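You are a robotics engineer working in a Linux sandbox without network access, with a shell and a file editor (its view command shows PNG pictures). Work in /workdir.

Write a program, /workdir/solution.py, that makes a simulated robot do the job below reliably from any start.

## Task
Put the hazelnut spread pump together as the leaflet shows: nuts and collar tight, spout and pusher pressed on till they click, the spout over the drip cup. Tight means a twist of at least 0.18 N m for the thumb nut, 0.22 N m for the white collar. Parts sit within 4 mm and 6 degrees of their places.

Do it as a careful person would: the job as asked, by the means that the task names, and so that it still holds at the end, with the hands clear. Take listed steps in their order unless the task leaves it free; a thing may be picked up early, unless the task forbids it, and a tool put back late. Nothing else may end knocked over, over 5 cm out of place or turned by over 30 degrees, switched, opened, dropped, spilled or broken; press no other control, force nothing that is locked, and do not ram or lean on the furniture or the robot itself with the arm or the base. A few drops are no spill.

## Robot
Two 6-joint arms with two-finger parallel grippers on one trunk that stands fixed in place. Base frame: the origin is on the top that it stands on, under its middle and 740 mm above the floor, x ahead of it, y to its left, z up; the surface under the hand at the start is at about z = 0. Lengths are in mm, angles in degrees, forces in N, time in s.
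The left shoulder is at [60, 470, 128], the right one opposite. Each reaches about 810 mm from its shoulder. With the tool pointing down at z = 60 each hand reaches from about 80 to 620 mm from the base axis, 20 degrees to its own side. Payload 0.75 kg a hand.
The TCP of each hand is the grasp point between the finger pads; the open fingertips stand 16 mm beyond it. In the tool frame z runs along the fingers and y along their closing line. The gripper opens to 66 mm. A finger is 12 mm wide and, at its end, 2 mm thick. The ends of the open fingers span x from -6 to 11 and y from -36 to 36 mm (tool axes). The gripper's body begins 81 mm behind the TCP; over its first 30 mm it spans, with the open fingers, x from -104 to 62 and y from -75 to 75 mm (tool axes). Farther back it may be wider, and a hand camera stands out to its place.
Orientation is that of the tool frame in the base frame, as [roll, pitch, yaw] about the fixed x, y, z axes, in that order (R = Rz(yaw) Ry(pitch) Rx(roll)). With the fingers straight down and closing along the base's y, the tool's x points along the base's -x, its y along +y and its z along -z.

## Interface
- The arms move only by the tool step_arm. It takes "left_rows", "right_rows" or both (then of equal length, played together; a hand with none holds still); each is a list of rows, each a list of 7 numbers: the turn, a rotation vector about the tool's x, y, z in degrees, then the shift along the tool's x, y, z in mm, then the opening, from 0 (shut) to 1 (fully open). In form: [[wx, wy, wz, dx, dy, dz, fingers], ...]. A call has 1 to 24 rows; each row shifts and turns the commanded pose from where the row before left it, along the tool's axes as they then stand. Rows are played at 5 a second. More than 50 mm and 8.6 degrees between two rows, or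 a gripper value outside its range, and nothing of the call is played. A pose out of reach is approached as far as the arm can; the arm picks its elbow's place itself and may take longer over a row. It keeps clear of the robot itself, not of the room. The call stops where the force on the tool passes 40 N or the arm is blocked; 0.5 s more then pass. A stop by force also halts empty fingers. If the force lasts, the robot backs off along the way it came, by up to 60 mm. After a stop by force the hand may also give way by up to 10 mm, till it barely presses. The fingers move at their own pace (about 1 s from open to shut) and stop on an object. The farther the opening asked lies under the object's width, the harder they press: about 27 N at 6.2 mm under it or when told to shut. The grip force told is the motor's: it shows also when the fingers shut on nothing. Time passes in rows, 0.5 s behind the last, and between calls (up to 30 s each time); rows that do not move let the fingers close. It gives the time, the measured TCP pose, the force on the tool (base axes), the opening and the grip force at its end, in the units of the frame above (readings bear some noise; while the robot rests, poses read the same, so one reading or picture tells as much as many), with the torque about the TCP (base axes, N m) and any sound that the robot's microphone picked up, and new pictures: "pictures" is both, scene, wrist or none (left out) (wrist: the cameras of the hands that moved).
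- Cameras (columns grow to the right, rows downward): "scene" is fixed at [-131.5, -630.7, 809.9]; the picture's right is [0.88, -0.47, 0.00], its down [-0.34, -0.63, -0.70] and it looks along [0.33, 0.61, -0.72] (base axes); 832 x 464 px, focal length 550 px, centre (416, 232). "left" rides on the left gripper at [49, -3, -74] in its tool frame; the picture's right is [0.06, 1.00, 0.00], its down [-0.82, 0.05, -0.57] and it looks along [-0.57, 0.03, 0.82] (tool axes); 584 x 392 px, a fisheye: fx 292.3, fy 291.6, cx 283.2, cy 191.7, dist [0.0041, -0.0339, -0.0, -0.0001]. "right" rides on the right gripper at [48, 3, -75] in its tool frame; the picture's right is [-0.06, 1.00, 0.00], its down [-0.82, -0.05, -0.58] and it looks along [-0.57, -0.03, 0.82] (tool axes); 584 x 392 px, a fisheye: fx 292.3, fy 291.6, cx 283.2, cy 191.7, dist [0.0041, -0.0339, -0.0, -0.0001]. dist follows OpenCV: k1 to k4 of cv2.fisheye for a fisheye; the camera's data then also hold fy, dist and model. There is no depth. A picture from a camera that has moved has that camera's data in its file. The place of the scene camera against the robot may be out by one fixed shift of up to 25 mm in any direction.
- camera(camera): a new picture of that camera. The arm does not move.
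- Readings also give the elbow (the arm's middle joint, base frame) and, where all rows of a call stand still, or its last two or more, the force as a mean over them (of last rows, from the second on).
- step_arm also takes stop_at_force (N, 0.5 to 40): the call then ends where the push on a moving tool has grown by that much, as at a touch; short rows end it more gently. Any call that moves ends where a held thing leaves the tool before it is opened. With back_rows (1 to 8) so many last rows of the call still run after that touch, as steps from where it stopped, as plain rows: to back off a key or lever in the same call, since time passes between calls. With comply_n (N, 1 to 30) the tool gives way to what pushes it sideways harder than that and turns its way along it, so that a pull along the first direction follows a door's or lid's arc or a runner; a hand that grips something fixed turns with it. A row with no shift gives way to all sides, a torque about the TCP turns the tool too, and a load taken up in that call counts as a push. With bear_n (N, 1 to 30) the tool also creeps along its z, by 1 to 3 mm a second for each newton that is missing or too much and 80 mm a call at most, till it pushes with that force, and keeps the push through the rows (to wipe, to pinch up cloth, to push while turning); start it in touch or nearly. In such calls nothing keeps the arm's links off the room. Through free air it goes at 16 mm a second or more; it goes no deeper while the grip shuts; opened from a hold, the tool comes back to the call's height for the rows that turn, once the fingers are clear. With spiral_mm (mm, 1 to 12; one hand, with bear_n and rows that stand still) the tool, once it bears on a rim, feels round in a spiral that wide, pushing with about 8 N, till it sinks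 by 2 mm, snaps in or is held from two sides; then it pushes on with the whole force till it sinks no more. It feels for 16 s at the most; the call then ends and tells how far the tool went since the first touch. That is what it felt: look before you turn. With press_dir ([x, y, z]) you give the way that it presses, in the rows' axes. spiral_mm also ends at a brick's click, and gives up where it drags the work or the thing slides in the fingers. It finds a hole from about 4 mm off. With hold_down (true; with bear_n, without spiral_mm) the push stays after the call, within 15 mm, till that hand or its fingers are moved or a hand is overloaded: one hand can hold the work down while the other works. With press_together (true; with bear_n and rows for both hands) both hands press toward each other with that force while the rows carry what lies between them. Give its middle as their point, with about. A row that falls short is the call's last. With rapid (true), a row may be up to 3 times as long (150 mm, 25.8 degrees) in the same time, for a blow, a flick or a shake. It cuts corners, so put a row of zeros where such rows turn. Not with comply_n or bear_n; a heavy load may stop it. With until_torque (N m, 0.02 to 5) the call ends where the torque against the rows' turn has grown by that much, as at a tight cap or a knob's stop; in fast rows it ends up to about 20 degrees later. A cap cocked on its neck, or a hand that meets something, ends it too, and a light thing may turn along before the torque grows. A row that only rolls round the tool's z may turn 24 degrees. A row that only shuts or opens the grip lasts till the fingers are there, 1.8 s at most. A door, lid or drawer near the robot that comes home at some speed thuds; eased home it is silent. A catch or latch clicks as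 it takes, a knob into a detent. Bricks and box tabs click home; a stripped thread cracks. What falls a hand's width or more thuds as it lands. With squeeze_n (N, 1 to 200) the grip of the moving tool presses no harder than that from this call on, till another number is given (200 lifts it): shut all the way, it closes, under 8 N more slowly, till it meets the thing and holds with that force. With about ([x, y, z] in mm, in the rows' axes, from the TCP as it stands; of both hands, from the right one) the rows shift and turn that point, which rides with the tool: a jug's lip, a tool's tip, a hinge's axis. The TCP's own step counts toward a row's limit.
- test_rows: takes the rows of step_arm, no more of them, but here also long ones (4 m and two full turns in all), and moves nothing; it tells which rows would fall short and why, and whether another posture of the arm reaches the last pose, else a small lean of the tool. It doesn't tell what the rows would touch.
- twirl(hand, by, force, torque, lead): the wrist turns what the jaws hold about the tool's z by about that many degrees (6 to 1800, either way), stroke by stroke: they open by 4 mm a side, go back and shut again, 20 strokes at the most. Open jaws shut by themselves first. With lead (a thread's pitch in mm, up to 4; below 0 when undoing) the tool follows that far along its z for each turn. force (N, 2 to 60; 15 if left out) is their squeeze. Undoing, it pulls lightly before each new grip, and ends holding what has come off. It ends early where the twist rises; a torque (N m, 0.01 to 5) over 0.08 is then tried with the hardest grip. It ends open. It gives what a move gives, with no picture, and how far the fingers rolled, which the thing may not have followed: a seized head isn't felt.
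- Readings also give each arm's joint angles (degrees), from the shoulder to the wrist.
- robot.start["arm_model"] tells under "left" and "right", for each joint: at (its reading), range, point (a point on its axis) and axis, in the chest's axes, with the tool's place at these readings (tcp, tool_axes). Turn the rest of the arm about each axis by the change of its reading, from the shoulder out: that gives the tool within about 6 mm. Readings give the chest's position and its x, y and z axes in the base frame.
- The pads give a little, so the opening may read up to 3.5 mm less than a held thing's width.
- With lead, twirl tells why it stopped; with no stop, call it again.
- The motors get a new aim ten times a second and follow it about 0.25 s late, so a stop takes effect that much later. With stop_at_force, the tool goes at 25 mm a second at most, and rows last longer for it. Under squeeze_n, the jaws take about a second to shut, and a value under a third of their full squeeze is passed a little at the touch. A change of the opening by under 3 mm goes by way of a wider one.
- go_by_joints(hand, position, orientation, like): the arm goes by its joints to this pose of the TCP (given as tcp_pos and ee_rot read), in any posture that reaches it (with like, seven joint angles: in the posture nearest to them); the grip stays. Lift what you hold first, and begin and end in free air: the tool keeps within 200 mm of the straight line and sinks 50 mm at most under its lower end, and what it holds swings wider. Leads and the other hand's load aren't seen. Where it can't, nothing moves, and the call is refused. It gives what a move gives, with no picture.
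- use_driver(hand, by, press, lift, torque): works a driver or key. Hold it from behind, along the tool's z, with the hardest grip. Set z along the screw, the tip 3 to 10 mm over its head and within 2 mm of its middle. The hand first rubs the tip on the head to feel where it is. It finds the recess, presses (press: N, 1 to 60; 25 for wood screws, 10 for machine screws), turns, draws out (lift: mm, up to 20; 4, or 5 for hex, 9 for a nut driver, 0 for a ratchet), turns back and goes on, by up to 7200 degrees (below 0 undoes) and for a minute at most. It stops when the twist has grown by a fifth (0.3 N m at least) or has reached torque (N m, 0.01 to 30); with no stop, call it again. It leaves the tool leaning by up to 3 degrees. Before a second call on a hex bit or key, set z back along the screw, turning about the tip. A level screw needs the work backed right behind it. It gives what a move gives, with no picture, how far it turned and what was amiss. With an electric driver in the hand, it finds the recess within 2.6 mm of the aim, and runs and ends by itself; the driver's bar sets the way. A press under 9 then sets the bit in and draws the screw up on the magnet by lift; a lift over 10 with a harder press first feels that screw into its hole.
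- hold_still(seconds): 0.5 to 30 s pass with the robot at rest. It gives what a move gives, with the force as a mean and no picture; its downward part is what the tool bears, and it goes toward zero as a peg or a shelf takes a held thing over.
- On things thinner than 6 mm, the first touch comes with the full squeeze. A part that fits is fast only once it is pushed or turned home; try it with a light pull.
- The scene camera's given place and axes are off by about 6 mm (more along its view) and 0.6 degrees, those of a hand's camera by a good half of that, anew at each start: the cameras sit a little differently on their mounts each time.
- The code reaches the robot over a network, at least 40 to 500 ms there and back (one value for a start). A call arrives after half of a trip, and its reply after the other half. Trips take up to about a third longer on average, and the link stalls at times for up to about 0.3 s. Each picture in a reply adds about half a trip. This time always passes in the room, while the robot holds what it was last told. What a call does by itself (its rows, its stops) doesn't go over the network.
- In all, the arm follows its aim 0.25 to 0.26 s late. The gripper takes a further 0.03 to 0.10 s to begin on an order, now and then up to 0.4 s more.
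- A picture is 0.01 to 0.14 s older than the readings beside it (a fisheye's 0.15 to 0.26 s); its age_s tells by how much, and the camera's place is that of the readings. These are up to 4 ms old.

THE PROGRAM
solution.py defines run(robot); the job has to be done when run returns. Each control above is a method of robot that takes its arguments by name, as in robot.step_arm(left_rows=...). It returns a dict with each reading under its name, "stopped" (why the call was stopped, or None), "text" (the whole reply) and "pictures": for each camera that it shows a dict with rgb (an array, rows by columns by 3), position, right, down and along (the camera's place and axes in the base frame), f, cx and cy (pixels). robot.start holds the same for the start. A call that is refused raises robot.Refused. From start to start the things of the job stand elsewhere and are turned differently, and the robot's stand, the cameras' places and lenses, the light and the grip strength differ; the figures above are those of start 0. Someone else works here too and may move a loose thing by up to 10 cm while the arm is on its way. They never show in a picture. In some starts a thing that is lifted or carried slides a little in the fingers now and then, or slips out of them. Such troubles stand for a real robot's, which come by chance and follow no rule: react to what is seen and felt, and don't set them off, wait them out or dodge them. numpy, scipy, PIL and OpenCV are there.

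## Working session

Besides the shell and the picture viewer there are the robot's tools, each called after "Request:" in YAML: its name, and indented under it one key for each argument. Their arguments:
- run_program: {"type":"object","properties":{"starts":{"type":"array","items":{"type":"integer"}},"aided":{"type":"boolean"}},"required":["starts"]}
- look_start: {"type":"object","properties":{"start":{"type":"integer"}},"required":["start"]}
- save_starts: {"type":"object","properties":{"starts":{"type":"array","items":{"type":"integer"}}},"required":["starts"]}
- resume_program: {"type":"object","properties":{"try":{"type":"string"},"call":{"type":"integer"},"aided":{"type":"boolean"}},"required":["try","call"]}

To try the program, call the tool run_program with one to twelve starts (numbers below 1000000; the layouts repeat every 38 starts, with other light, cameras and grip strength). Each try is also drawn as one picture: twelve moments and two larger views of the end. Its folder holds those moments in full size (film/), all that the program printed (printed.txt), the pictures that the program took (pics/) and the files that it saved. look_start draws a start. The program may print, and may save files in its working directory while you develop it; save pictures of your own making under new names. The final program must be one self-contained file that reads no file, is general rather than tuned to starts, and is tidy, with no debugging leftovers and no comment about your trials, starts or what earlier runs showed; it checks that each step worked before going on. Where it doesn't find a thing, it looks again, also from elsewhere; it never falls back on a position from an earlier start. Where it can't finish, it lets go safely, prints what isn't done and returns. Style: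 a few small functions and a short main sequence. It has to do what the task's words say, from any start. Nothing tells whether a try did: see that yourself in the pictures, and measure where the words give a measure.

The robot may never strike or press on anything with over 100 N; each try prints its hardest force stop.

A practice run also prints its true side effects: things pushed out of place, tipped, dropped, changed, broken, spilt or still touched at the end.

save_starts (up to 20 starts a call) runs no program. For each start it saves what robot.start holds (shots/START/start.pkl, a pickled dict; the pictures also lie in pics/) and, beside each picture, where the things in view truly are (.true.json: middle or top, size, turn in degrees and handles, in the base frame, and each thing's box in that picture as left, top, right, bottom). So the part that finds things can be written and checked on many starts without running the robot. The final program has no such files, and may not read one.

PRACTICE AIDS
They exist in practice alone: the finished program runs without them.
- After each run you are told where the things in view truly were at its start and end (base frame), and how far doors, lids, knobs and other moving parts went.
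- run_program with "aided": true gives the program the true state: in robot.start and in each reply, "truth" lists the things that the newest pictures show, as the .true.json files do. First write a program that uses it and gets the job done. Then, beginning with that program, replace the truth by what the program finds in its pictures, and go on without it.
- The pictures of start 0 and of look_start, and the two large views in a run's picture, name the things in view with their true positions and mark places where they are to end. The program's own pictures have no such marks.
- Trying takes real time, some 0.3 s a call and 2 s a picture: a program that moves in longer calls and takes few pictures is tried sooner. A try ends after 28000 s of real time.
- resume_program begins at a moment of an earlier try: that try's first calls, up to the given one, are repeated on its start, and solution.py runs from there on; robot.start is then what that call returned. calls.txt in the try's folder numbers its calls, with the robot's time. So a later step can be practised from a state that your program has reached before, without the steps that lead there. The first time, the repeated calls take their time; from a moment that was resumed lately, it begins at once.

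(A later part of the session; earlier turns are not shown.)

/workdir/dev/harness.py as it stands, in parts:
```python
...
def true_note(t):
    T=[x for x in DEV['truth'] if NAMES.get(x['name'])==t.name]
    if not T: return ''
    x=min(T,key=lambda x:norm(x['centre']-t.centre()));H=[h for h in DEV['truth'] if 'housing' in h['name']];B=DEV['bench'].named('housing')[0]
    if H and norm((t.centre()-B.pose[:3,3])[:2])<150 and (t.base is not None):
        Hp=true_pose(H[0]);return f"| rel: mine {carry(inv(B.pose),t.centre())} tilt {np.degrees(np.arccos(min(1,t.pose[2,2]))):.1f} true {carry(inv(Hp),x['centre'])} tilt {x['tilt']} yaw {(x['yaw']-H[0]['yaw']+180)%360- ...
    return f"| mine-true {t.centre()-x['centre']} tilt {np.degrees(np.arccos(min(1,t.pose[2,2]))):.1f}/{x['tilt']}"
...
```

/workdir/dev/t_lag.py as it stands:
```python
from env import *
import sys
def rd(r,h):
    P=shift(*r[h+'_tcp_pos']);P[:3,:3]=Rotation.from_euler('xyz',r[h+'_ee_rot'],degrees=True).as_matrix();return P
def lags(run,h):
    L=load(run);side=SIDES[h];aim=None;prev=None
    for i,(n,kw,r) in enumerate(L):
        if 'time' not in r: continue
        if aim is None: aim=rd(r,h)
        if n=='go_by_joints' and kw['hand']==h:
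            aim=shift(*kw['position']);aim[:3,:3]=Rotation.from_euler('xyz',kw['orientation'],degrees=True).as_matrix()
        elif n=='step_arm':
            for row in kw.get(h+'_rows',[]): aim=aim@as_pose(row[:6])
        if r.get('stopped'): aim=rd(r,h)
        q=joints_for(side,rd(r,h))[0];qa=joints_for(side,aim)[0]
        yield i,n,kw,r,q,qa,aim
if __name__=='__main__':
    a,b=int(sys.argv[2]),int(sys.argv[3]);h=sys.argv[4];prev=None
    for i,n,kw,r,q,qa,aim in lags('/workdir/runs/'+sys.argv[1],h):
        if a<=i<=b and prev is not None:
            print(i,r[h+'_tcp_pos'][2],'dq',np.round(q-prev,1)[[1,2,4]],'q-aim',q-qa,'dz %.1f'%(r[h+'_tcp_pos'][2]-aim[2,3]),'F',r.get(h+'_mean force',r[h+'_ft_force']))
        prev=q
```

```bash
cd /workdir; cut -c1-200 runs/027*/printed.txt | sed -n 1,330p | grep -v "^saved" | awk 'NR<=400' | sed 's/| rel: mine/|/' | cut -c1-170 | head -250
```

```text
[4] == drip cup 1.91 left (array([ 23.4,  -0.4, 134.6,   5.5,  41.8, -44.5]), np.float64(287.34984561341844)) (array([ 64.8,  29.9,  86.2,   1.3,  58.6, -23.9]), np.float
[13] <1>   pump 0.68 [ 0.2  0.1  0.2 -0.3  0.2  0.4] | mine-true [ 1.8 -4.1 -0.2] tilt 0.2/0
[13] <2>   pump 0.68 [ 0.2  0.1  0.2 -0.3  0.2  0.4] | mine-true [ 1.8 -4.1 -0.2] tilt 0.2/0
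[17] <3>   on table 0.4 [ 0.1 -2.  -0. ] | mine-true [ 5.  -4.6 -0.1] tilt 0.0/0
[20] <4>   on table 0.37 [ 0.2 -0.3 -0. ] | mine-true [ 5.2 -4.9 -0.1] tilt 0.0/0
[24] settled 4 0.32 0.59 -0.13
[25] <5>   on table 0.41 [-0.2 -0.3 -0. ] | mine-true [ 4.9 -5.1 -0.1] tilt 0.0/0
[28] <6>   load 0.49 2.0 [ 0.4 -1.1 -0.3  0.1 -1.   0.6] | mine-true [ 5.9 -4.9  0.2] tilt 1.7/4
[34] <7>   load 0.55 2.0 [ 0.6 -0.1  0.1  0.4 -0.8 -2.9] | [  -0.2 -103.4   44.9] tilt 1.0 true [  -1.8 -102.2   42. ] tilt 3 yaw -180.0 z [31.0, 54.0]
[34] <8>   over 0.6 [-0.  -0.   0.  -0.1 -0.1  0.1] | [  -0.1 -103.4   44.7] tilt 1.0 true [  -1.8 -102.2   42. ] tilt 3 yaw -180.0 z [31.0, 54.0]
[37] settled 3 0.46 0.25 -3.13
[37]     lower 7.25 push 0.14 -3.13 [0.1 0.4] [1.7, -3.8, 3.2]
[38]     lower 5.56 push 0.36 -2.82 [0.1 0.3] [1.0, -2.2, 4.4]
[39]     lower 3.97 push 0.98 -2.42 [0.2 0.1] [-0.2, 0.8, 3.8]
[40]     lower 3.23 push 1.8 -1.19 [-0.  -0.3] [1.8, -3.1, 5.8]
[41]     lower 2.84 push 2.97 0.42 [-0.1 -0.5] [0.4, -1.5, 6.6]
[42]     lower 2.06 push 4.57 1.64 [-0.3 -0.9] [-1.7, 1.8, 8.4]
[43] <9>   load 0.47 2.1 [ 0.5 -0.4 -0.7 -0.2 -0.3 -1.8] | [   0.6 -102.7   19.5] tilt 0.8 true [  -0.7 -101.3   16. ] tilt 1 yaw -180.0 z [7.0, 26.0]
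[46] <10>   pump 0.59 [-0.2 -0.1  0.2 -0.2  0.4 -0.5] | [   1.  -102.8   17.1] tilt 0.6 true [  -0.7 -101.3   16. ] tilt 0 yaw -180.0 z [7.0, 25.0]
[46] == liner 1.57 left (array([ 43.1,   9.8, 105.4,   0.7,  59.4, -20.4]), np.float64(412.373896359904)) (array([ 56.2,  31.8,  68.1,   1.9,  75.3, -31.4]), np.float64(5
[53] <11>   pump 0.61 [-0.2 -0.1 -0.4  0.6 -0.1 -0. ] | [  -1.5 -100.8   16.9] tilt 0.4 true [  -0.7 -101.3   16. ] tilt 0 yaw -180.0 z [7.0, 25.0]
[53] <12>   pump 0.61 [-0.2 -0.1 -0.4  0.6 -0.1 -0. ] | [  -1.5 -100.8   16.9] tilt 0.4 true [  -0.7 -101.3   16. ] tilt 0 yaw -180.0 z [7.0, 25.0]
[57] <13>   on table 0.55 [0.  0.4 0. ] | mine-true [ 4.  -4.5 -0.5] tilt 0.0/0
[60] <14>   on table 0.54 [-0.2  0.   0. ] | mine-true [ 3.8 -4.5 -0.5] tilt 0.0/0
[64] settled 4 0.47 -0.01 -1.29
[65] <15>   on table 0.57 [0.  0.1 0. ] | mine-true [ 3.8 -4.4 -0.5] tilt 0.0/0
[68] <16>   load 0.58 3.0 [-0.7 -0.1  0.5 -1.8 -1.1  0.6] | mine-true [ 4.3 -4.4 -0.6] tilt 2.2/2
[74] <17>   load 0.6 3.0 [ 0.1 -0.1  0.1 -0.  -0.  -0.5] | [  0.3  -0.4 150.7] tilt 2.5 true [ -0.1   0.2 151. ] tilt 2 yaw 158.0 z [102.0, 201.0]
[74] <18>   over 0.5 [-0.  -0.   0.   0.1 -0.2  0. ] | [  0.2  -0.2 150.7] tilt 2.5 true [ -0.1   0.2 151. ] tilt 2 yaw 158.0 z [102.0, 201.0]
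[81] settled 7 0.61 -0.16 -13.77
[81]     lower 73.84 push 0.21 -13.77 [-0.4  0.5] [9.8, -15.8, 2.6]
[82]     lower 71.94 push 0.06 -13.68 [-0.7  0.7] [10.6, -14.9, 3.5]
[83]     lower 70.13 push -0.25 -13.48 [-1.1  0.7] [11.9, -15.8, 3.8]
[84]     lower 70.06 push -0.49 -11.65 [-0.6 -0.2] [9.3, -14.1, 2.9]
[85]     lower 68.26 push -0.12 -11.45 [-1.4 -0.7] [9.3, -13.6, 4.1]
[86]     lower 67.45 push 1.05 -10.34 [-0.9 -0.9] [9.1, -13.0, 4.1]
[87]     lower 67.37 push 1.44 -8.42 [-0.8 -1.1] [9.4, -12.0, 3.9]
[88]     lower 67.28 push 2.42 -6.68 [-0.8 -1.1] [9.5, -13.0, 6.2]
[89]     lower 67.38 push 3.13 -4.67 [-0.6 -1.2] [8.1, -11.4, 6.4]
[90]     lower 65.4 push -3.07 -6.74 [ 0.7 -1.4] [5.4, -7.4, 0.6]
[91]     lower 64.99 push -0.16 -5.14 [ 0.4 -1.4] [6.9, -10.4, 3.1]
[92]     lower 57.8 push -1.55 -7.25 [-0.2 -0.8] [4.7, -6.7, 0.7]
[93]     lower 52.58 push -0.79 -7.47 [-0.5 -0.1] [9.1, -11.9, 3.2]
[94]     lower 48.37 push -1.26 -6.76 [-0.4 -0.2] [6.4, -10.1, 3.0]
[95]     lower 44.51 push -1.73 -5.47 [-1.5  0.1] [5.7, -8.9, 1.5]
[96]     lower 41.41 push -1.09 -3.66 [-1.  -0.2] [6.5, -8.1, 2.6]
[97]     lower 35.91 push -0.83 -4.16 [-1.3  0.3] [4.8, -8.3, 2.5]
[98]     lower 32.41 push -0.97 -2.75 [-1.2  0.3] [6.2, -7.8, 2.2]
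[99]     lower 28.83 push -1.28 -1.34 [-1.4  0.1] [4.8, -6.9, 2.1]
[100]     lower 22.84 push -1.06 -2.51 [-0.9 -0.3] [5.3, -8.0, 2.4]
[101]     lower 19.17 push -1.25 -1.19 [-1.  -0.3] [5.3, -7.9, 2.0]
[102]     lower 16.49 push -1.07 1.04 [-0.8 -1.1] [3.7, -4.7, 2.4]
[103]     lower 12.4 push -0.72 1.85 [-0.6 -0.8] [4.7, -5.2, 2.5]
[104]     lower 8.74 push -0.39 3.18 [-0.6 -0.7] [4.4, -3.7, 3.1]
[105]     lower 4.14 push -0.44 3.39 [-0.2 -0.4] [4.5, -6.4, 2.9]
[106]     lower 3.84 push -0.56 5.09 [-0.2 -0.5] [1.3, -0.5, 3.0]
[107]     lower 3.36 push 0.07 6.61 [-0.2 -1.3] [2.2, -2.1, 3.9]
[108]     lower 2.86 push 5.83 8.1 [-0.1 -1.3] [2.7, -2.9, 9.6]
[109] <19>   load 0.49 3.0 [ 0.2  0.5  0.1  0.  -0.3 -0.6] | [-0.6 -1.6 63.2] tilt 1.7 true [-0.2 -0.8 63. ] tilt 2 yaw 158.0 z [14.0, 113.0]
[112] <20>   pump 0.61 [ 0.1  0.   0.3 -0.5  0.5  0.4] | [  -2.1 -100.2   17. ] tilt 0.9 true [  -0.7 -101.3   16. ] tilt 0 yaw -180.0 z [7.0, 25.0]
[112] == cover 1.26 left (array([ 76.4,   1.7, 132.1,  11.5,  34.8, -39.6]), np.float64(298.63942231402393)) (array([ 56.1,  30.9,  64.5, -10.7,  73.3,  31.3]), np.float6
[119] <21>   pump 0.6 [-0.  -0.  -0.2 -0.   0.4 -0.3] | [   0.  -102.    15.9] tilt 0.2 true [  -0.7 -101.3   16. ] tilt 0 yaw -180.0 z [7.0, 25.0]
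[119] <22>   pump 0.6 [-0.  -0.  -0.2 -0.   0.4 -0.3] | [   0.  -102.    15.9] tilt 0.2 true [  -0.7 -101.3   16. ] tilt 0 yaw -180.0 z [7.0, 25.0]
[123] <23>   on table 0.54 [-1.  -0.9 -0. ] | mine-true [ 2.5 -2.5 -0.5] tilt 0.0/0
[126] <24>   on table 0.48 [-0.   0.5 -0. ] | mine-true [ 2.5 -2.  -0.5] tilt 0.0/0
[130] settled 4 1.06 0.26 -0.95
[131] <25>   on table 0.46 [-0.  -0.5 -0. ] | mine-true [ 2.5 -2.5 -0.5] tilt 0.0/0
[134] <26>   load 0.48 43.4 [-1.  -0.5 -0.1 -0.1  0.   1.1] | mine-true [ 1.9 -3.2 -1.3] tilt 1.4/1
[139] <27>   load 0.52 43.4 [ 0.6 -0.2  0.5  0.6 -0.  -0.8] | [  1.1  -2.2 167.4] tilt 1.0 true [  0.7  -1.9 169. ] tilt 1 yaw 179.0 z [156.0, 182.0]
[139] <28>   over 0.61 [ 0.   0.  -0.  -0.  -0.1 -0. ] | [  1.1  -2.1 167.4] tilt 1.0 true [  0.7  -1.9 169. ] tilt 1 yaw 179.0 z [156.0, 182.0]
[142] settled 3 0.55 -0.46 -8.93
[142]     lower 24.54 push 0.09 -8.93 [-0.3  0.4 -0.2  0.5] [2.9, -3.9, 3.6]
[143]     lower 24.24 push -2.14 -7.24 [-0.6  0.3 -0.2  0.4] [0.1, 1.7, 2.1]
[144]     lower 21.08 push -0.45 -8.4 [-0.6 -0.7 -0.1 -0.6] [3.3, -4.3, 3.2]
[145]     lower 20.0 push -0.45 -7.5 [-0.4 -1.  -0.  -0.9] [2.7, -3.9, 3.0]
[146]     lower 16.76 push -0.55 -8.72 [-0.8 -0.3 -0.4 -0.2] [2.9, -5.0, 2.6]
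[147]     lower 16.49 push -0.72 -7.0 [-0.6 -0.6 -0.2 -0.6] [3.2, -4.8, 3.1]
[148]     lower 13.49 push -0.53 -8.0 [-0.8 -0.8 -0.6 -0.8] [2.7, -5.0, 2.9]
[149]     lower 9.91 push -0.8 -6.58 [-0.5 -0.9 -0.  -0.8] [2.4, -2.8, 3.3]
[150]     lower 4.01 push 0.28 -7.49 [ 0.3 -0.9  0.1 -0.9] [2.9, -3.0, 4.3]
[151]     lower 2.71 push -0.77 -6.79 [ 0.1 -0.6  0.1 -0.6] [2.7, -3.6, 2.3]
[152]     lower 0.84 push -0.25 -6.67 [ 0.3 -0.9  0.2 -0.9] [2.5, -3.9, 3.5]
[153]     lower -0.86 push -0.29 -6.37 [ 0.3 -0.7  0.2 -0.7] [1.9, -2.7, 5.2]
[154]     lower -0.96 push 6.98 -4.47 [ 0.3 -0.7  0.2 -0.7] [1.3, -4.8, 10.2]
[155] <29>   load 0.49 43.4 [ 0.   0.1 -0.1 -0.   0.1  0. ] | [  0.7   0.2 117.5] tilt 0.5 true [  1.    1.1 119. ] tilt 0 yaw -180.0 z [107.0, 131.0]
[158] <30>   pump 0.54 [ 0.1  0.   0.3  0.1 -0.3 -0.8] | [   0.  -102.    15.9] tilt 0.1 true [  -0.7 -101.3   16. ] tilt 0 yaw -180.0 z [7.0, 25.0]
[158] == thumb nut 2.36 left (array([ 47.1, -21.9, 160.3,  -4.6,  19.8,   2.2]), np.float64(161.45269088963593)) (array([56.9, 38.1, 52.7, -3. , 67.5,  0.6]), np.float64(
[166] <31>   pump 0.56 [ 0.   0.  -0.3  0.5 -0.1 -0.2] | [   0.  -102.    15.9] tilt 0.1 true [  -0.7 -101.3   16. ] tilt 0 yaw -180.0 z [7.0, 25.0]
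[166] <32>   pump 0.56 [ 0.   0.  -0.3  0.5 -0.1 -0.2] | [   0.  -102.    15.9] tilt 0.1 true [  -0.7 -101.3   16. ] tilt 0 yaw -180.0 z [7.0, 25.0]
[170] <33>   on table 0.58 [0.3 0.1 0. ] | mine-true [ 4.  -3.4 -0. ] tilt 0.0/0
[173] <34>   on table 0.63 [ 0.1  0.3 -0. ] | mine-true [ 4.1 -3.1 -0. ] tilt 0.0/0
[177] settled 4 0.36 -0.08 0.46
[178] <35>   on table 0.55 [ 0.1  0.4 -0. ] | mine-true [ 4.2 -2.7 -0. ] tilt 0.0/0
[181] <36>   load 0.55 26.5 [-0.1 -0.4  0.1 -0.3 -0.1  0.2] | mine-true [ 4.2 -3.  -0.1] tilt 1.0/1
[186] <37>   load 0.56 26.5 [-0.1 -0.3  0.1 -0.1 -0.1  0.2] | [ 70.5   2.  162. ] tilt 0.9 true [ 70.4   1.8 162. ] tilt 1 yaw -17.0 z [154.0, 171.0]
[186] <38>   over 0.54 [ 0.   0.  -0.  -0.   0.2  0.1] | [ 70.5   1.8 161.9] tilt 0.9 true [ 70.4   1.8 162. ] tilt 1 yaw -17.0 z [154.0, 171.0]
[196] settled 10 0.65 -2.29 -25.11
[196]     lower 16.71 push 0.12 -25.11 [ 0.4 -0.5] [11.1, -16.0, 3.4]
[197]     lower 15.43 push -1.98 -24.4 [ 0.7 -0.9] [13.1, -18.5, 2.4]
[198]     lower 13.41 push -0.27 -24.42 [ 0.3 -0.4] [11.9, -18.5, 2.3]
[199]     lower 12.55 push -0.94 -23.29 [ 0.4 -0.6] [11.3, -17.5, 3.2]
[200]     lower 12.16 push -0.44 -21.68 [ 0.2 -0.4] [10.7, -15.4, 3.1]
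[201]     lower 12.1 push 0.57 -19.76 [ 0.1 -0.2] [10.5, -16.5, 4.1]
[202]     lower 10.4 push -0.37 -19.46 [-0.2  0.2] [9.9, -15.9, 3.0]
[203]     lower 7.7 push -1.0 -20.16 [-0.3  0.3] [11.1, -14.9, 2.2]
[204]     lower 7.93 push -0.72 -17.94 [-0.1 -0.1] [9.2, -11.7, 1.9]
[205]     lower 5.53 push 1.36 -18.34 [-0.3  0.5] [9.5, -14.8, 4.7]
[206]     lower 5.53 push 2.72 -16.34 [-0.3  0.5] [8.3, -13.0, 5.1]
[207]     lower 5.58 push 2.7 -14.31 [-0.3  0.4] [8.0, -14.3, 6.3]
[208]     lower 5.6 push 3.25 -12.3 [-0.3  0.4] [6.9, -11.1, 5.8]
[209] <39>   load 0.53 26.5 [-0.2 -0.1  0.2  0.5 -0.  -0.6] | [ 71.   -0.6 127. ] tilt 0.3 true [ 72.2  -0.3 127. ] tilt 0 yaw -16.0 z [119.0, 135.0]
[212] <40>   pump 0.64 [ 0.   0.  -0.1  0.1  0.1  0.1] | [ 71.8  -0.2 126.6] tilt 0.1 true [ 72.2  -0.3 127. ] tilt 0 yaw -16.0 z [119.0, 135.0]
[212] strokes right 160 6.0 [[ 50.9  40.6  45.7   3.7  91.2 -81.4]
 [ 55.4  41.1  44.9  -8.2  91.9  82.4]]
[221] <41>   pump 0.62 [ 0.1 -0.  -0.3 -4.8 -0.  -0.3] | [ 72.1  -0.6 126.9] tilt 0.2 true [ 72.2  -0.3 127. ] tilt 0 yaw -16.0 z [119.0, 135.0]
[232] settled 11 1.02 0.54 -13.99
[235]   stroke 0 160 False 0.03 [-0.4 -1.4  3.9] [-10.0, -17.3, -15.8] 25.7
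[240] <42>   pump 0.61 [ 0.1 -0.  -0.1  0.6 -0.2  0.1] | [ 72.1  -0.6 126.5] tilt 0.2 true [ 71.6   0.9 127. ] tilt 0 yaw -160.0 z [119.0, 135.0]
[260] settled 20 0.13 1.13 -8.18
[263]   stroke 1 160 False 0.04 [ 0.2 -0.6  2.4] [-12.5, -17.0, -15.7] 25.9
[268] <43>   pump 0.62 [ 0.   0.  -0.   0.  -0.   0.1] | [ 72.2  -0.6 126.2] tilt 0.3 true [ 71.6   0.9 126. ] tilt 0 yaw 53.0 z [118.0, 134.0]
[281] settled 13 1.19 0.67 -11.01
[284]   stroke 2 160 False 0.01 [ 0.8 -2.7  0.7] [-11.6, -20.2, -10.8] 27.2
[289] <44>   pump 0.62 [-0.   0.  -0.6  1.  -0.4 -0.1] | [ 72.1  -0.6 125.8] tilt 0.2 true [ 71.5  -0.1 126. ] tilt 0 yaw -105.0 z [118.0, 134.0]
[293] settled 4 0.76 -2.25 -5.78
[296]   stroke 3 160 False 0.03 [ 1.9 -2.  -2.3] [-7.5, -14.5, -9.5] 25.8
[301] <45>   pump 0.61 [-0.  -0.  -0.  -0.3 -0.2 -0. ] | [ 71.8  -0.7 125.1] tilt 0.3 true [ 71.5  -0.1 125. ] tilt 0 yaw 92.0 z [117.0, 133.0]
[307] settled 6 0.15 1.08 -3.17
[310]   stroke 4 160 False -0.03 [ 0.6 -1.3  0.2] [-8.8, -16.8, -12.4] 25.7
[315] <46>   pump 0.62 [ 0.   0.  -0.   0.1 -0.1  0.1] | [ 72.1  -0.7 124.8] tilt 0.3 true [ 71.5  -0.1 125. ] tilt 0 yaw -56.0 z [117.0, 133.0]
[323] settled 8 0.26 1.14 -8.7
[326]   stroke 5 160 False 0.02 [ 0.3 -3.9  1.2] [-11.6, -19.0, -16.3] 27.1
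[331] <47>   pump 0.62 [ 0.  -0.  -1.1  1.8 -0.8 -0.1] | [ 72.   -0.8 124.3] tilt 0.3 true [ 71.7  -0.9 125. ] tilt 0 yaw 147.0 z [117.0, 133.0]
[336] settled 5 0.6 0.12 -6.56
[339]   stroke 6 160 False 0.07 [ 1.9 -3.3  0.2] [-7.7, -15.7, -12.6] 25.8
[344] <48>   pump 0.61 [ 0.  -0.  -0.3  0.9 -0.2  0. ] | [ 72.1  -0.7 123.9] tilt 0.3 true [ 72.1   1.3 124. ] tilt 0 yaw -15.0 z [116.0, 132.0]
[351] settled 7 0.63 -2.22 -9.07
[354]   stroke 7 160 False 0.05 [-0.7 -0.3 -1.3] [-7.1, -12.3, -7.8] 25.8
[359] <49>   pump 0.62 [-0.   0.  -0.1 -0.2  0.1 -0. ] | [ 72.1  -0.7 123.4] tilt 0.2 true [ 72.1   1.3 124. ] tilt 0 yaw -160.0 z [116.0, 132.0]
[364] settled 5 0.78 0.27 -3.51
[367]   stroke 8 160 False 0.05 [ 1.3 -1.8 -0.1] [-7.5, -14.4, -11.4] 26.8
[372] <50>   pump 0.62 [-0.   0.   0.   0.1 -0.2  0.1] | [ 72.1  -0.7 123. ] tilt 0.2 true [ 72.1   1.3 123. ] tilt 0 yaw 42.0 z [115.0, 131.0]
[374] settled 2 0.31 -1.64 -6.16
[377]   stroke 9 160 False 0.07 [ 1.5 -2.4 -1.4] [-8.0, -16.1, -12.5] 26.0
[382] <51>   pump 0.62 [-0.  -0.  -0.2  0.4 -0.1  0.1] | [ 72.1  -0.7 122.6] tilt 0.2 true [ 72.    0.3 123. ] tilt 0 yaw -123.0 z [115.0, 131.0]
[384] settled 2 0.42 1.01 -0.4
[387]   stroke 10 160 False -0.01 [ 0.  -0.7  0.5] [-8.0, -14.6, -2.6] 25.9
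[392] <52>   pump 0.63 [-0.   0.   0.1 -0.1 -0.2 -0. ] | [ 72.   -0.7 122.1] tilt 0.2 true [ 72.    0.3 122. ] tilt 0 yaw 90.0 z [114.0, 130.0]
[394] settled 2 0.52 -0.42 -1.98
[397]   stroke 11 160 False 0.02 [ 1.9 -2.  -0.8] [-8.1, -15.4, -9.3] 27.1
[402] <53>   pump 0.63 [ 0.  -0.  -0.1  0.1  0.2 -0.1] | [ 72.4  -0.5 121.9] tilt 0.1 true [ 72.    0.3 122. ] tilt 0 yaw -68.0 z [114.0, 130.0]
[405] settled 3 0.56 -2.15 -3.46
[408]   stroke 12 160 False 0.05 [ 1.1 -1.5 -2.6] [-4.7, -10.3, -11.2] 25.7
[413] <54>   pump 0.63 [-0.   0.  -0.1  0.2  0.2  0. ] | [ 72.3  -0.7 121.4] tilt 0.2 true [ 72.    0.3 121. ] tilt 0 yaw 128.0 z [113.0, 129.0]
[418] settled 5 0.69 -2.42 -4.87
[421]   stroke 13 160 False 0.0 [-0.9  0.1 -2.3] [-9.9, -15.9, -11.1] 25.9
[426] <55>   pump 0.62 [ 0.  -0.1  0.  -0.2 -0.2 -0.1] | [ 72.4  -0.6 121.1] tilt 0.2 true [ 72.    0.3 121. ] tilt 0 yaw -19.0 z [113.0, 129.0]
[433] settled 7 0.61 -2.22 -1.6
[436]   stroke 14 15 True -0.16 [ 0.4  0.7 -2.9] [-4.1, -3.7, -3.3] 27.1
[441] <56>   pump 0.63 [-0.   0.   0.  -0.1  0.1  0. ] | [ 71.9  -0.7 120.7] tilt 0.3 true [ 72.    0.3 121. ] tilt 0 yaw -36.0 z [113.0, 129.0]
[443] settled 2 0.14 -2.48 -15.6
[448]   tighten [0.0, 0.04, 0.09, 0.25, 0.16] 0.03 26.2
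[450]   stroke 15 30 True -0.14 [ 0.7  0.2 -2.6] [-3.8, -3.4, -0.3] 26.2
[455] <57>   pump 0.63 [-0.   0.   0.  -0.  -0.2  0.3] | [ 72.1  -0.5 120.9] tilt 0.1 true [ 72.    0.3 121. ] tilt 0 yaw -64.0 z [113.0, 129.0]
[457] settled 2 0.24 -1.22 -13.53
[462]   tighten [0.0, 0.21, 0.16, 0.14, 0.05] 0.03 26.3
[464]   stroke 16 30 True -0.12 [ 0.4  1.9 -2.9] [-6.7, -8.9, -2.2] 25.8
[469] <58>   pump 0.64 [ 0.1 -0.  -0.1  0.2  0.5  0.1] | [ 72.1  -0.7 120.8] tilt 0.2 true [ 72.    0.3 121. ] tilt 0 yaw -67.0 z [113.0, 129.0]
[472] settled 3 0.69 -2.74 -11.71
[479]   tighten [0.0, 0.18, 0.24, 0.24, 0.19, 0.2, 0.13] 0.03 26.8
[482] <59>   pump 0.59 [-0.2 -0.   0.2  0.2 -1.3 -0. ] | [ 72.4   0.3 120.9] tilt 0.1 true [ 72.    0.3 121. ] tilt 0 yaw -85.0 z [113.0, 129.0]
[482] == thumb nut 0.78 left (array([ 71.7,  -9.2, 144.4,  -2. ,  47. ,  -5.5]), np.float64(240.53761658213315)) (array([48.7, 28.5, 66.1, -1.9, 87.6,  4.2]), np.float64(
[494] <60>   pump 0.63 [-0.2  0.1 -0.1  4.3  0.6 -1.3] | [ 71.8   0.  120.8] tilt 0.3 true [ 72.    0.3 121. ] tilt 0 yaw -85.0 z [113.0, 129.0]
[494] <61>   pump 0.63 [-0.2  0.1 -0.1  4.3  0.6 -1.3] | [ 71.8   0.  120.8] tilt 0.3 true [ 72.    0.3 121. ] tilt 0 yaw -85.0 z [113.0, 129.0]
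[498] <62>   on table 0.73 [-0.4 -0.4 -0. ] | mine-true [ 3.2 -2.4 -0. ] tilt 0.0/0
[501] <63>   on table 0.59 [ 0.2  0.6 -0. ] | mine-true [ 3.5 -1.8 -0. ] tilt 0.0/0
[505] settled 4 0.41 0.55 1.21
[506] <64>   on table 0.52 [ 0.1 -0.1 -0. ] | mine-true [ 3.6 -1.9 -0. ] tilt 0.0/0
[509] <65>   load 0.58 25.7 [ 0.1  1.2  0.1 -1.3 -0.2  1.4] | mine-true [ 3.3 -2.9 -1.1] tilt 2.8/2
[514] <66>   load 0.53 25.7 [ 0.2 -3.9  0.   0.5 -0.  -0.6] | [-70.7  -2.3 159.9] tilt 2.7 true [-70.3  -2.3 159. ] tilt 0 yaw 80.0 z [151.0, 167.0]
[514] <67>   over 0.67 [-0.   0.   0.1 -0.1  0.3  0.2] | [-70.6  -2.5 159.7] tilt 2.7 true [-70.3  -2.3 159. ] tilt 0 yaw 80.0 z [151.0, 167.0]
[520] settled 6 0.75 -1.8 -6.43
[520]     lower 17.2 push -5.51 -6.43 [-0.   0.8] [-5.9, 7.0, -2.0]
[521]     lower 16.83 push -0.98 -4.8 [ 0.7 -0.1] [0.8, -2.2, 2.7]
[522]     lower 15.77 push -0.46 -3.86 [ 0.3 -0.8] [0.2, -1.3, 2.7]
[523]     lower 12.24 push 0.03 -5.39 [-0.  -0.2] [2.4, -4.8, 3.7]
[524]     lower 11.24 push 0.14 -4.39 [ 0.1 -0.1] [2.3, -4.1, 3.5]
[525]     lower 7.93 push 0.39 -5.7 [-0.3  0.3] [3.6, -4.0, 2.6]
[526]     lower 7.54 push -0.07 -4.09 [-0.2  0.2] [2.6, -3.2, 3.5]
[527]     lower 6.43 push 9.13 -3.21 [-0.1  0.6] [4.8, -5.4, 13.7]
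[528] <68>   load 0.57 25.6 [ 0.3 -3.2  0.1  0.6  0.  -0.4] | [-72.7  -0.2 128. ] tilt 2.3 true [-71.2  -0.2 127. ] tilt 0 yaw 80.0 z [119.0, 135.0]
[531] <69>   pump 0.67 [0.1 0.1 0.  0.1 0.6 0.4] | [-72.6  -0.  127. ] tilt 0.2 true [-71.2  -0.2 127. ] tilt 0 yaw 80.0 z [119.0, 135.0]
[531] strokes left 240 0.0 [[  48.9   29.4   64.7   -2.    88.3  119.4]
 [  48.9   29.4   64.7   -2.    88.3 -120.6]]
[537] <70>   pump 0.66 [ 0.1 -0.1  0.  -1.7 -0.7  0.2] | [-72.   -0.1 127.1] tilt 0.1 true [-71.2  -0.2 127. ] tilt 0 yaw 80.0 z [119.0, 135.0]
[541] settled 4 0.26 0.89 -19.75
[545]   stroke 0 240 False 0.02 [ 0.2 -0.1  0.8] [10.7, -11.9, -0.3] 26.1
[557] settled 8 0.35 0.73 -13.04
[561]   stroke 1 240 False 0.04 [-1.  -0.1  0.1] [3.8, -4.5, 0.5] 26.6
[573] settled 8 1.01 -0.48 -11.16
[577]   stroke 2 240 False 0.03 [-1.6 -0.  -1.2] [1.5, -3.8, 2.4] 26.9
[582] <71>   pump 0.61 [-0.   0.   0.2 -0.2  0.1  0.1] | [-72.    0.2 125. ] tilt 0.1 true [-72.2  -0.2 125. ] tilt 0 yaw 90.0 z [117.0, 133.0]
[582] settled 0 0.21 0.15 -11.09
[586]   stroke 3 240 False 0.07 [-1.3 -0.5 -0.5] [0.7, -2.1, 1.1] 25.8
[591] settled 1 0.65 0.36 -11.37
[595]   stroke 4 240 False 0.05 [-1.2 -0.7 -0.2] [2.4, -3.7, 2.6] 27.0
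[603] settled 4 0.55 -1.09 -9.71
[607]   stroke 5 240 False 0.06 [ 0.3 -0.1 -2.3] [5.6, -8.0, 5.9] 26.1
[612] <72>   pump 0.62 [ 0.  -0.  -0.  -0.3 -0.3 -0.1] | [-72.1   0.  123.2] tilt 0.1 true [-72.2  -0.2 123. ] tilt 0 yaw 98.0 z [115.0, 131.0]
[617] settled 5 0.85 -1.02 -10.18
[621]   stroke 6 240 False 0.05 [-0.9 -0.7 -1.7] [0.1, 0.0, 0.3] 26.8
[626] settled 1 0.51 0.27 -9.68
[630]   stroke 7 240 False 0.07 [-0.3 -0.6 -0.6] [-0.6, -0.9, 0.0] 27.0
[634] settled 0 0.14 -0.61 -11.23
[638]   stroke 8 240 False 0.05 [-0.  -0.7 -1.1] [-6.7, 6.4, -1.9] 25.8
[643] <73>   pump 0.61 [-0.  -0.   0.1  0.2  0.1 -0.1] | [-72.1  -0.1 121.2] tilt 0.1 true [-72.2  -0.2 121. ] tilt 0 yaw 101.0 z [113.0, 129.0]
[643] settled 0 0.25 0.22 -10.95
[646]   stroke 9 85 True -0.14 [ 0.6 -0.6 -0.2] [2.8, -3.5, 2.8] 27.0
[651] <74>   pump 0.65 [ 0.1  0.  -0.   0.   0.4 -0.1] | [-72.1   0.  121.1] tilt 0.1 true [-72.2  -0.2 121. ] tilt 0 yaw 16.0 z [113.0, 129.0]
[655] settled 4 0.31 0.27 -4.07
[660]   tighten [0.0, 0.1, 0.17, 0.21, 0.33] 0.05 25.8
[663] <75>   pump 0.62 [ 0.  -0.   0.1  0.2  0.2 -0.1] | [-72.3  -0.1 121.2] tilt 0.0 true [-72.2  -0.2 121. ] tilt 0 yaw 1.0 z [113.0, 129.0]
[663] == barrel 1.9 left (array([79.2, 10.3, 99.6, -4.3, 48.3,  3.3]), np.float64(434.1850072000248)) (array([52.8, 23.6, 75.4,  0.2, 59.3, -7.2]), np.float64(513.1695014
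[670] <76>   pump 0.67 [ 0.1 -0.  -0.3  1.4  0.2  0. ] | [-72.   0. 121.] tilt 0.1 true [-72.2  -0.2 121. ] tilt 0 yaw 1.0 z [113.0, 129.0]
[670] <77>   pump 0.67 [ 0.1 -0.  -0.3  1.4  0.2  0. ] | [-72.   0. 121.] tilt 0.1 true [-72.2  -0.2 121. ] tilt 0 yaw 1.0 z [113.0, 129.0]
[674] <78>   on table 0.53 [ 0.  -1.6 -0. ] | mine-true [ 1.2 -2.8  0. ] tilt 0.0/0
[675] <79>   on table 0.54 [ 0.1 -0.  -0. ] | mine-true [ 1.2 -2.8  0. ] tilt 0.0/0
[680] settled 5 0.18 0.48 -2.5
[681] <80>   on table 0.51 [ 0.   0.7 -0. ] | mine-true [ 1.3 -2.2 -0. ] tilt 0.0/0
[684] <81>   load 0.53 39.7 [ 0.1 -0.  -0.1 -1.  -0.1  1. ] | mine-true [ 2.3 -2.2 -0.9] tilt 2.6/2
Traceback (most recent call last):
  File "solution.py", line 5, in run
    for i in range(9): do(b,i)
                       ~~^^^^^
  File "<string>", line 49, in do
  File "/workdir/src/i_job.py", line 31, in fetch
    take(bench, hand, part, grip)
    ~~~~^^^^^^^^^^^^^^^^^^^^^^^^^
  File "/workdir/src/h_handling.py", line 18, in take
    check_load(bench, hand)
    ~~~~~~~~~~^^^^^^^^^^^^^
  File "/workdir/src/g_looking.py", line 86, in check_load
    raise Trouble(f"the {part.name} does not sit in the fingers")
<run_path>.Trouble: the barrel does not sit in the fingers
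```

```bash
cd /workdir/runs/027_start0; ls -l --time-style=full-iso | awk '{print $7,$9,$5}' | cut -c1-8,19- | sort | awk 'NR%3==1' ; ls -l --time-style=full-iso pics | awk '{print $7,$9,$5}' | cut -c1-8,19-| grep png | awk 'NR%6==1'; nproc; uptime; sed -n 40,94p ../../dev/lab.py; head -5 calls.txt; tail -3 calls.txt
```

```text
  
21:59:59 solution.py 171
22:01:12 n003.jpg 122526
22:01:50 n006.jpg 106909
22:03:05 n009.jpg 117292
22:03:36 n011.jpg 135494
22:03:56 n014.jpg 119351
22:04:41 n017.jpg 125871
22:06:45 n020.jpg 128273
22:07:07 n022.jpg 135860
22:07:44 n025.jpg 117828
22:08:21 n028.jpg 122836
22:09:38 step2.pkl 9644
22:10:16 n033.jpg 110378
22:10:53 n036.jpg 109364
22:12:51 n039.jpg 107428
22:13:31 n041.jpg 125973
22:18:26 n044.jpg 130271
22:21:20 n047.jpg 126409
22:24:37 n050.jpg 123785
22:27:36 n053.jpg 125709
22:30:43 n056.jpg 127976
22:33:16 n059.jpg 126648
22:33:48 n061.jpg 137102
22:34:18 n064.jpg 100823
22:34:48 n067.jpg 131345
22:35:40 on4.pkl 9972
22:43:12 n072.jpg 112080
22:48:09 n075.jpg 122665
22:48:23 n077.jpg 132255
22:48:49 n080.jpg 140220
22:49:00 pics 4096
00:00:00 000_left.png 293321
00:00:00 025_left.png 266329
00:00:00 063_left.png 299996
00:00:00 091_left.png 296141
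00:00:00 152_left.png 288271
00:00:00 194_left.png 280978
00:00:00 218_left.png 278814
00:00:00 332_right.png 294098
00:00:00 421_right.png 284064
00:00:00 494_right.png 291729
00:00:00 553_left.png 283892
00:00:00 587_left.png 291886
00:00:00 725_left.png 286278
00:00:00 746_left.png 311526
2
 22:55:57 up  5:21,  0 users,  load average: 0.00, 0.02, 0.00
def pose(r,h): return T(Rot.from_euler('xyz',r[h+'_ee_rot'],degrees=True).as_matrix(),r[h+'_tcp_pos'])
def joints(r,h): return np.delete(np.array(r[h+'_joint angles']),2)
def campose(p): 
    R=np.array([p['right'],p['down'],p['along']]).T
    u,_,v=np.linalg.svd(R)
    return T(u@v,p['position'])
class Log:
    def __init__(s,robot): s.robot=robot;s.start=robot.start;s.Refused=robot.Refused;s.f=open('log.pkl','wb');pickle.dump(('start',{},robot.start),s.f)
    def __getattr__(s,n):
        def f(**kw):
            r=getattr(s.robot,n)(**kw);pickle.dump((n,kw,r),s.f);s.f.flush();return r
        return f
def load(run):
    out=[]
    with open(f'{run}/log.pkl','rb') as f:
        while True:
            try: out.append(pickle.load(f))
            except EOFError: return out
class Arm:
    def __init__(s,robot,h):
        s.robot=robot;s.h=h;s.r=robot.start;s.M=pose(s.r,h);s.g=1.;s.cam=inv(s.M)@campose(robot.start['pictures'][h]) if h in robot.start['pictures'] else None
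    def play(s,Ms,still=2,pictures=None,**kw):
        rows=[]
        for M in Ms:
            D=inv(s.M)@M;rows.append([*map(float,rotvec(D[:3,:3])),*map(float,D[:3,3]),s.g]);s.M=M
        rows+=[[0,0,0,0,0,0,s.g]]*still
        while rows:
            k=dict(kw)
            if len(rows)<=24 and pictures: k['pictures']=pictures
            s.r=s.robot.step_arm(**{s.h+'_rows':rows[:24]},**k);rows=rows[24:]
            if s.r['stopped']: print('STOP',s.r['stopped']);break
        return s.r
    def line(s,M,step=40,**kw):
        v=rotvec(s.M[:3,:3].T@M[:3,:3]);d=M[:3,3]-s.M[:3,3]
        n=int(max(1,np.ceil(np.linalg.norm(d)/step),np.ceil(np.linalg.norm(v)/8)))
        return s.play([T(s.M[:3,:3]@rv(v*i/n),s.M[:3,3]+d*i/n) for i in range(1,n+1)],**kw)
    def jgo(s,M,**kw):
        q0,q1=ik(s.h,s.M),ik(s.h,M)
        assert ok(q1),(q1,M)
        n=1
        while True:
            Ms=[fk(s.h,q0+(q1-q0)*i/n) for i in range(n+1)]
            if all(np.linalg.norm(a[:3,3]-b[:3,3])<45 and np.linalg.norm(rotvec(a[:3,:3].T@b[:3,:3]))<8.3 for a,b in zip(Ms,Ms[1:])):break
            n+=1
        return s.play(Ms[1:],**kw)
    def hop(s,M,z=230,**kw):
        def up(A):
            B=A.copy();B[2,3]=max(z,A[2,3])
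            while not ok(ik(s.h,B)) and np.hypot(*(B[:2,3]-(60,470*SIDE[s.h])))>300: B[:2,3]+=.02*((60,470*SIDE[s.h])-B[:2,3])
            return B
        s.line(up(s.M),still=0);s.jgo(up(M),still=0);return s.line(M,**kw)
    def azim(s,p): return np.degrees(np.arctan2(p[1]-470*SIDE[s.h],p[0]-60))
    def view(s,p,az,tilt,dist,roll=0):
        M=tool((0,0,0),az,tilt,roll);C=M@s.cam
        M[:3,3]=np.array(p)-dist*C[:3,2]-C[:3,3];return M
1 5.5 s step_arm
2 6.3 s go_by_joints
3 11.8 s step_arm
4 12.6 s go_by_joints
5 13.9 s step_arm
682 1282.9 s step_arm
683 1285.0 s step_arm
684 1285.1 s camera
```

```bash
cd /workdir/dev; df -h /workdir | tail -1; du -sh ../runs; OMP_NUM_THREADS=1 python3 t_lag.py 027_start0 219 262 right | cut -c1-150;  OMP_NUM_THREADS=1 python3 t_lag.py 027_start0 184 200 left | cut -c1-150; awk 'NR%1==0' ../runs/027_start0/calls.txt | sed -n '4,47p' | tr '\n' ';'
```

```text
/dev/vda        252G  2.6G   79G   4% /
1.1G	../runs
219 176.4 dq [ 66.8 -59.9 -18.9] q-aim [ 0.05 -1.12  3.64 -0.01 -1.35  0.23] dz -8.1 F [-10.36, -13.19, -4.6]
220 155.7 dq [ 0.3  3.5 -3.6] q-aim [ 0.01 -0.06  2.82  0.07 -1.4   0.33] dz -14.1 F [5.85, 6.57, 4.05]
222 152.5 dq [ 0.2  0.3 -1.1] q-aim [-0.13 -0.04  1.39  0.19 -0.49 -0.17] dz -6.9 F [-5.11, -7.13, -0.49]
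223 145.9 dq [ 0.4  0.5 -0.9] q-aim [-0.12  0.88 -0.62  0.11  0.99  0.03] dz -5.3 F [2.99, 3.24, 4.19]
224 128.7 dq [-0.   3.3 -2.9] q-aim [-0.1   1.26  1.01 -0.15 -0.45  0.31] dz -17.5 F [9.37, 10.62, 3.7]
225 171.8 dq [  1.7 -11.4   8.8] q-aim [-0.12  0.85 -0.33 -0.06  0.4  -0.19] dz -6.5 F [-11.36, -14.52, -5.76]
226 128.3 dq [-0.3  9.  -6.9] q-aim [-0.15  2.54 -0.19 -0.02  0.14  0.21] dz -23.5 F [13.02, 16.16, 5.47]
227 167.3 dq [-0.1 -7.3  6.6] q-aim [-0.08  1.24  0.98 -0.23 -0.48 -0.21] dz -16.9 F [-6.32, -8.94, -5.78]
228 136.4 dq [-0.   6.  -5.3] q-aim [-0.02  2.81 -0.26 -0.05  0.32  0.24] dz -25.7 F [13.59, 16.48, 4.03]
229 144.7 dq [-0.9  0.1 -0.5] q-aim [-0.01  3.12 -0.43  0.02  0.78  0.32] dz -27.9 F [8.68, 10.03, 0.67]
230 144.6 dq [-0.4  0.7 -0.9] q-aim [ 0.13  3.35 -1.12 -0.26  1.    0.35] dz -26.6 F [13.91, 17.15, 3.81]
231 140.4 dq [-0.3  1.3 -0.9] q-aim [ 0.13  3.35 -1.12 -0.21  0.98  0.29] dz -26.5 F [13.89, 17.07, 3.68]
232 137.4 dq [-0.4  1.3 -1. ] q-aim [ 0.15  3.08 -0.49 -0.2   0.37  0.22] dz -27.2 F [13.79, 17.34, 3.74]
233 137.5 dq [-0.1  0.1  0.2] q-aim [ 0.15  3.03 -0.41 -0.17  0.55  0.22] dz -27.1 F [10.24, 13.74, 1.89]
234 142.1 dq [-5.   8.4 -7.2] q-aim [-0.05  2.1   0.7   0.03 -0.21 -0.42] dz -24.0 F [-4.6, -8.0, -14.8]
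235 142.3 dq [ 4.5 -8.1  7.4] q-aim [-0.14  1.88  1.06  0.42 -0.31 -0.43] dz -24.0 F [-11.89, -18.31, -17.05]
236 150.3 dq [ 0.1 -1.7  0.9] q-aim [-0.16  2.   -0.64  0.19  0.58 -0.29] dz -16.0 F [-4.26, -6.56, -5.23]
237 185.1 dq [ 0.4 -7.5  5.8] q-aim [-0.12  1.01 -0.63  0.15  0.36 -0.34] dz -6.5 F [-10.33, -15.96, -6.44]
238 172.2 dq [-5.1 11.5 -9.5] q-aim [ 0.17  1.61  0.47 -0.03 -0.11  0.25] dz -18.1 F [-6.1, -6.7, -5.3]
239 182.9 dq [  4.8 -10.8   8.9] q-aim [ 0.17  0.38  0.65 -0.23 -0.09  0.24] dz -7.2 F [-8.44, -10.34, -3.6]
241 128.5 dq [-1.1 12.5 -9.7] q-aim [ 0.07  2.49 -0.09  0.03  0.18  0.01] dz -23.5 F [7.79, 10.47, 2.05]
242 177.5 dq [  0.5 -10.3   8.3] q-aim [ 0.08  1.09 -0.71 -0.09  0.7  -0.08] dz -6.9 F [-11.53, -14.51, -6.28]
243 132.3 dq [ 0.1  8.5 -6.8] q-aim [ 0.04  2.11 -0.12 -0.12  0.2   0.18] dz -19.7 F [8.32, 11.23, 3.74]
244 173.7 dq [ 0.3 -8.4  6.8] q-aim [ 0.04  0.85 -0.29 -0.19  0.33 -0.02] dz -6.7 F [-11.34, -14.94, -5.78]
245 130.1 dq [ 0.6  7.3 -5.9] q-aim [-0.02  2.53 -0.48 -0.16  0.48  0.35] dz -21.8 F [10.27, 13.01, 3.21]
246 175.8 dq [-0.2 -8.4  7. ] q-aim [ 0.01  0.61  0.12 -0.26  0.24 -0.24] dz -6.6 F [-11.67, -14.28, -6.12]
247 128.3 dq [ 0.3  8.5 -7.1] q-aim [ 0.04  2.37  0.11 -0.39  0.1   0.23] dz -23.5 F [10.86, 14.05, 3.56]
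248 177.5 dq [-0.  -9.4  7.8] q-aim [ 0.01  0.45  0.4  -0.1   0.11 -0.35] dz -6.5 F [-11.63, -13.86, -5.89]
249 133.9 dq [ 0.2  8.  -6.9] q-aim [-0.02  2.36 -0.94 -0.06  0.79  0.23] dz -17.9 F [9.15, 11.39, 4.02]
250 128.3 dq [-0.   1.1 -0.5] q-aim [-0.03  2.76 -0.6  -0.11  0.6   0.42] dz -23.4 F [11.42, 13.56, 3.66]
251 175.9 dq [ 0.1 -9.4  7.3] q-aim [ 0.04  1.   -0.32 -0.28  0.21 -0.04] dz -8.0 F [-11.27, -14.61, -5.92]
252 128.4 dq [ 0.   9.1 -7.1] q-aim [ 0.04  2.87 -0.56 -0.24  0.5   0.32] dz -24.8 F [13.35, 16.08, 4.09]
253 176.3 dq [-0.3 -8.6  6.9] q-aim [ 0.04  0.54  0.71 -0.33 -0.41 -0.33] dz -9.0 F [-11.67, -14.5, -6.0]
254 128.4 dq [-0.2  9.5 -7.6] q-aim [ 0.04  2.21  0.85 -0.24 -0.46  0.46] dz -25.8 F [13.38, 16.71, 3.8]
255 179.3 dq [  0.7 -11.1   8.5] q-aim [ 0.03  0.86 -0.27 -0.32  0.12 -0.01] dz -7.0 F [-11.42, -14.74, -6.0]
256 128.2 dq [-0.6 11.  -8.3] q-aim [ 0.    2.39  0.19 -0.05  0.01  0.2 ] dz -24.0 F [12.48, 16.15, 5.23]
257 160.9 dq [-0.1 -6.2  5.8] q-aim [ 0.05  0.39  3.8  -0.18 -1.94 -0.46] dz -23.5 F [-5.03, -5.96, -5.17]
258 147.0 dq [-0.   2.7 -3.1] q-aim [ 0.02  1.62  1.16  0.05 -0.41  0.14] dz -21.7 F [9.67, 12.49, 4.31]
259 143.2 dq [-0.   0.7 -0.5] q-aim [0.05 1.9  0.28 0.03 0.31 0.25] dz -19.9 F [9.94, 12.17, 3.83]
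260 137.6 dq [ 0.   1.1 -0.9] q-aim [0.   2.07 0.34 0.14 0.26 0.15] dz -21.7 F [10.33, 13.9, 3.38]
261 136.6 dq [-0.1  0.4 -0.3] q-aim [-0.01  1.98  0.69  0.14 -0.01  0.12] dz -22.7 F [11.22, 15.3, 5.06]
262 140.1 dq [-4.6  7.9 -7.1] q-aim [-0.13  1.22  1.71  0.13 -0.86 -0.23] dz -21.0 F [-9.3, -14.2, -9.6]
184 176.9 dq [ 81.7 -95.1  13.7] q-aim [-0.13  0.3   1.58 -0.34 -0.76  0.16] dz -12.2 F [-10.09, 16.4, -6.97]
185 172.7 dq [-0.1  1.  -1. ] q-aim [-0.13  0.61  0.61 -0.31 -0.21  0.09] dz -10.0 F [3.05, -4.23, 3.67]
187 158.8 dq [-0.1  2.7 -2.2] q-aim [-0.04  0.86  0.23 -0.07  0.05  0.1 ] dz -10.6 F [-0.78, 1.28, 0.17]
188 147.7 dq [-0.   2.2 -2. ] q-aim [-0.07  1.3   0.6  -0.13 -0.29  0.07] dz -17.3 F [6.16, -9.48, 3.75]
189 181.0 dq [ 0.6 -7.4  6.3] q-aim [-0.08  0.43  1.11  0.06 -0.43 -0.  ] dz -11.1 F [-11.03, 16.68, -7.09]
190 154.4 dq [-0.4  5.7 -4.9] q-aim [-0.09  1.45  0.07  0.09  0.12 -0.08] dz -16.0 F [6.17, -9.23, 4.19]
191 146.3 dq [ 0.1  1.4 -1.4] q-aim [-0.07  2.16 -0.19  0.02  0.15 -0.03] dz -21.9 F [8.63, -12.11, 3.28]
192 181.6 dq [ 0.4 -7.5  6.5] q-aim [-0.05  0.79  1.15 -0.04 -0.3   0.08] dz -15.2 F [-8.45, 12.97, -6.6]
193 151.0 dq [-0.5  6.7 -5.4] q-aim [-0.07  1.92  0.46  0.01  0.15 -0.02] dz -23.4 F [9.53, -14.53, 3.62]
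194 145.4 dq [-0.1  1.3 -1.4] q-aim [-0.06  2.4   0.89 -0.05 -0.31 -0.06] dz -30.7 F [11.9, -17.5, 3.28]
195 189.5 dq [ 0.5 -9.   7.3] q-aim [-0.09  0.48  1.92  0.   -0.72  0.03] dz -16.5 F [-7.8, 12.55, -7.05]
196 148.5 dq [-0.4  8.4 -6.9] q-aim [-0.08  2.52 -0.01 -0.02  0.18  0.02] dz -26.8 F [10.79, -15.91, 3.62]
197 147.2 dq [-0.1  0.5 -0.6] q-aim [-0.06  2.91 -0.06 -0.11  0.16  0.08] dz -30.6 F [10.01, -14.91, 1.52]
198 145.2 dq [-0.1  0.5 -0.3] q-aim [-0.04  2.88 -0.04 -0.12  0.27  0.1 ] dz -30.6 F [12.45, -17.69, 3.23]
199 144.3 dq [-0.2  0.6 -0.6] q-aim [-0.04  2.76  0.02 -0.13  0.13  0.13] dz -29.5 F [11.6, -17.95, 2.56]
200 143.9 dq [-0.2  0.4 -0.4] q-aim [-0.03  2.63 -0.03 -0.13  0.22  0.15] dz -27.9 F [10.38, -15.81, 3.06]
4 12.6 s go_by_joints;5 13.9 s step_arm;6 14.6 s go_by_joints;7 18.4 s step_arm;8 19.8 s step_arm;9 21.1 s step_arm;10 22.7 s step_arm;11 22.8 s camera;12 25.0 s step_arm;13 25.0 s camera;14 26.5 s step_arm;15 27.3 s go_by_joints;16 30.6 s step_arm;17 30.7 s camera;18 32.9 s step_arm;19 34.3 s step_arm;20 34.5 s camera;21 37.5 s step_arm;22 38.6 s step_arm;23 39.8 s step_arm;24 41.0 s step_arm;25 41.0 s camera;26 42.6 s step_arm;27 44.8 s step_arm;28 44.8 s camera;29 46.7 s step_arm;30 47.4 s go_by_joints;31 50.8 s step_arm;32 52.8 s step_arm;33 54.1 s step_arm;34 54.2 s camera;35 56.4 s step_arm;36 57.8 s step_arm;37 59.0 s step_arm;38 60.1 s step_arm;39 61.3 s step_arm;40 62.5 s step_arm;41 63.7 s step_arm;42 64.9 s step_arm;43 64.9 s camera;44 66.4 s step_arm;45 68.4 s step_arm;46 68.4 s camera;47 70.8 s step_arm;
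```

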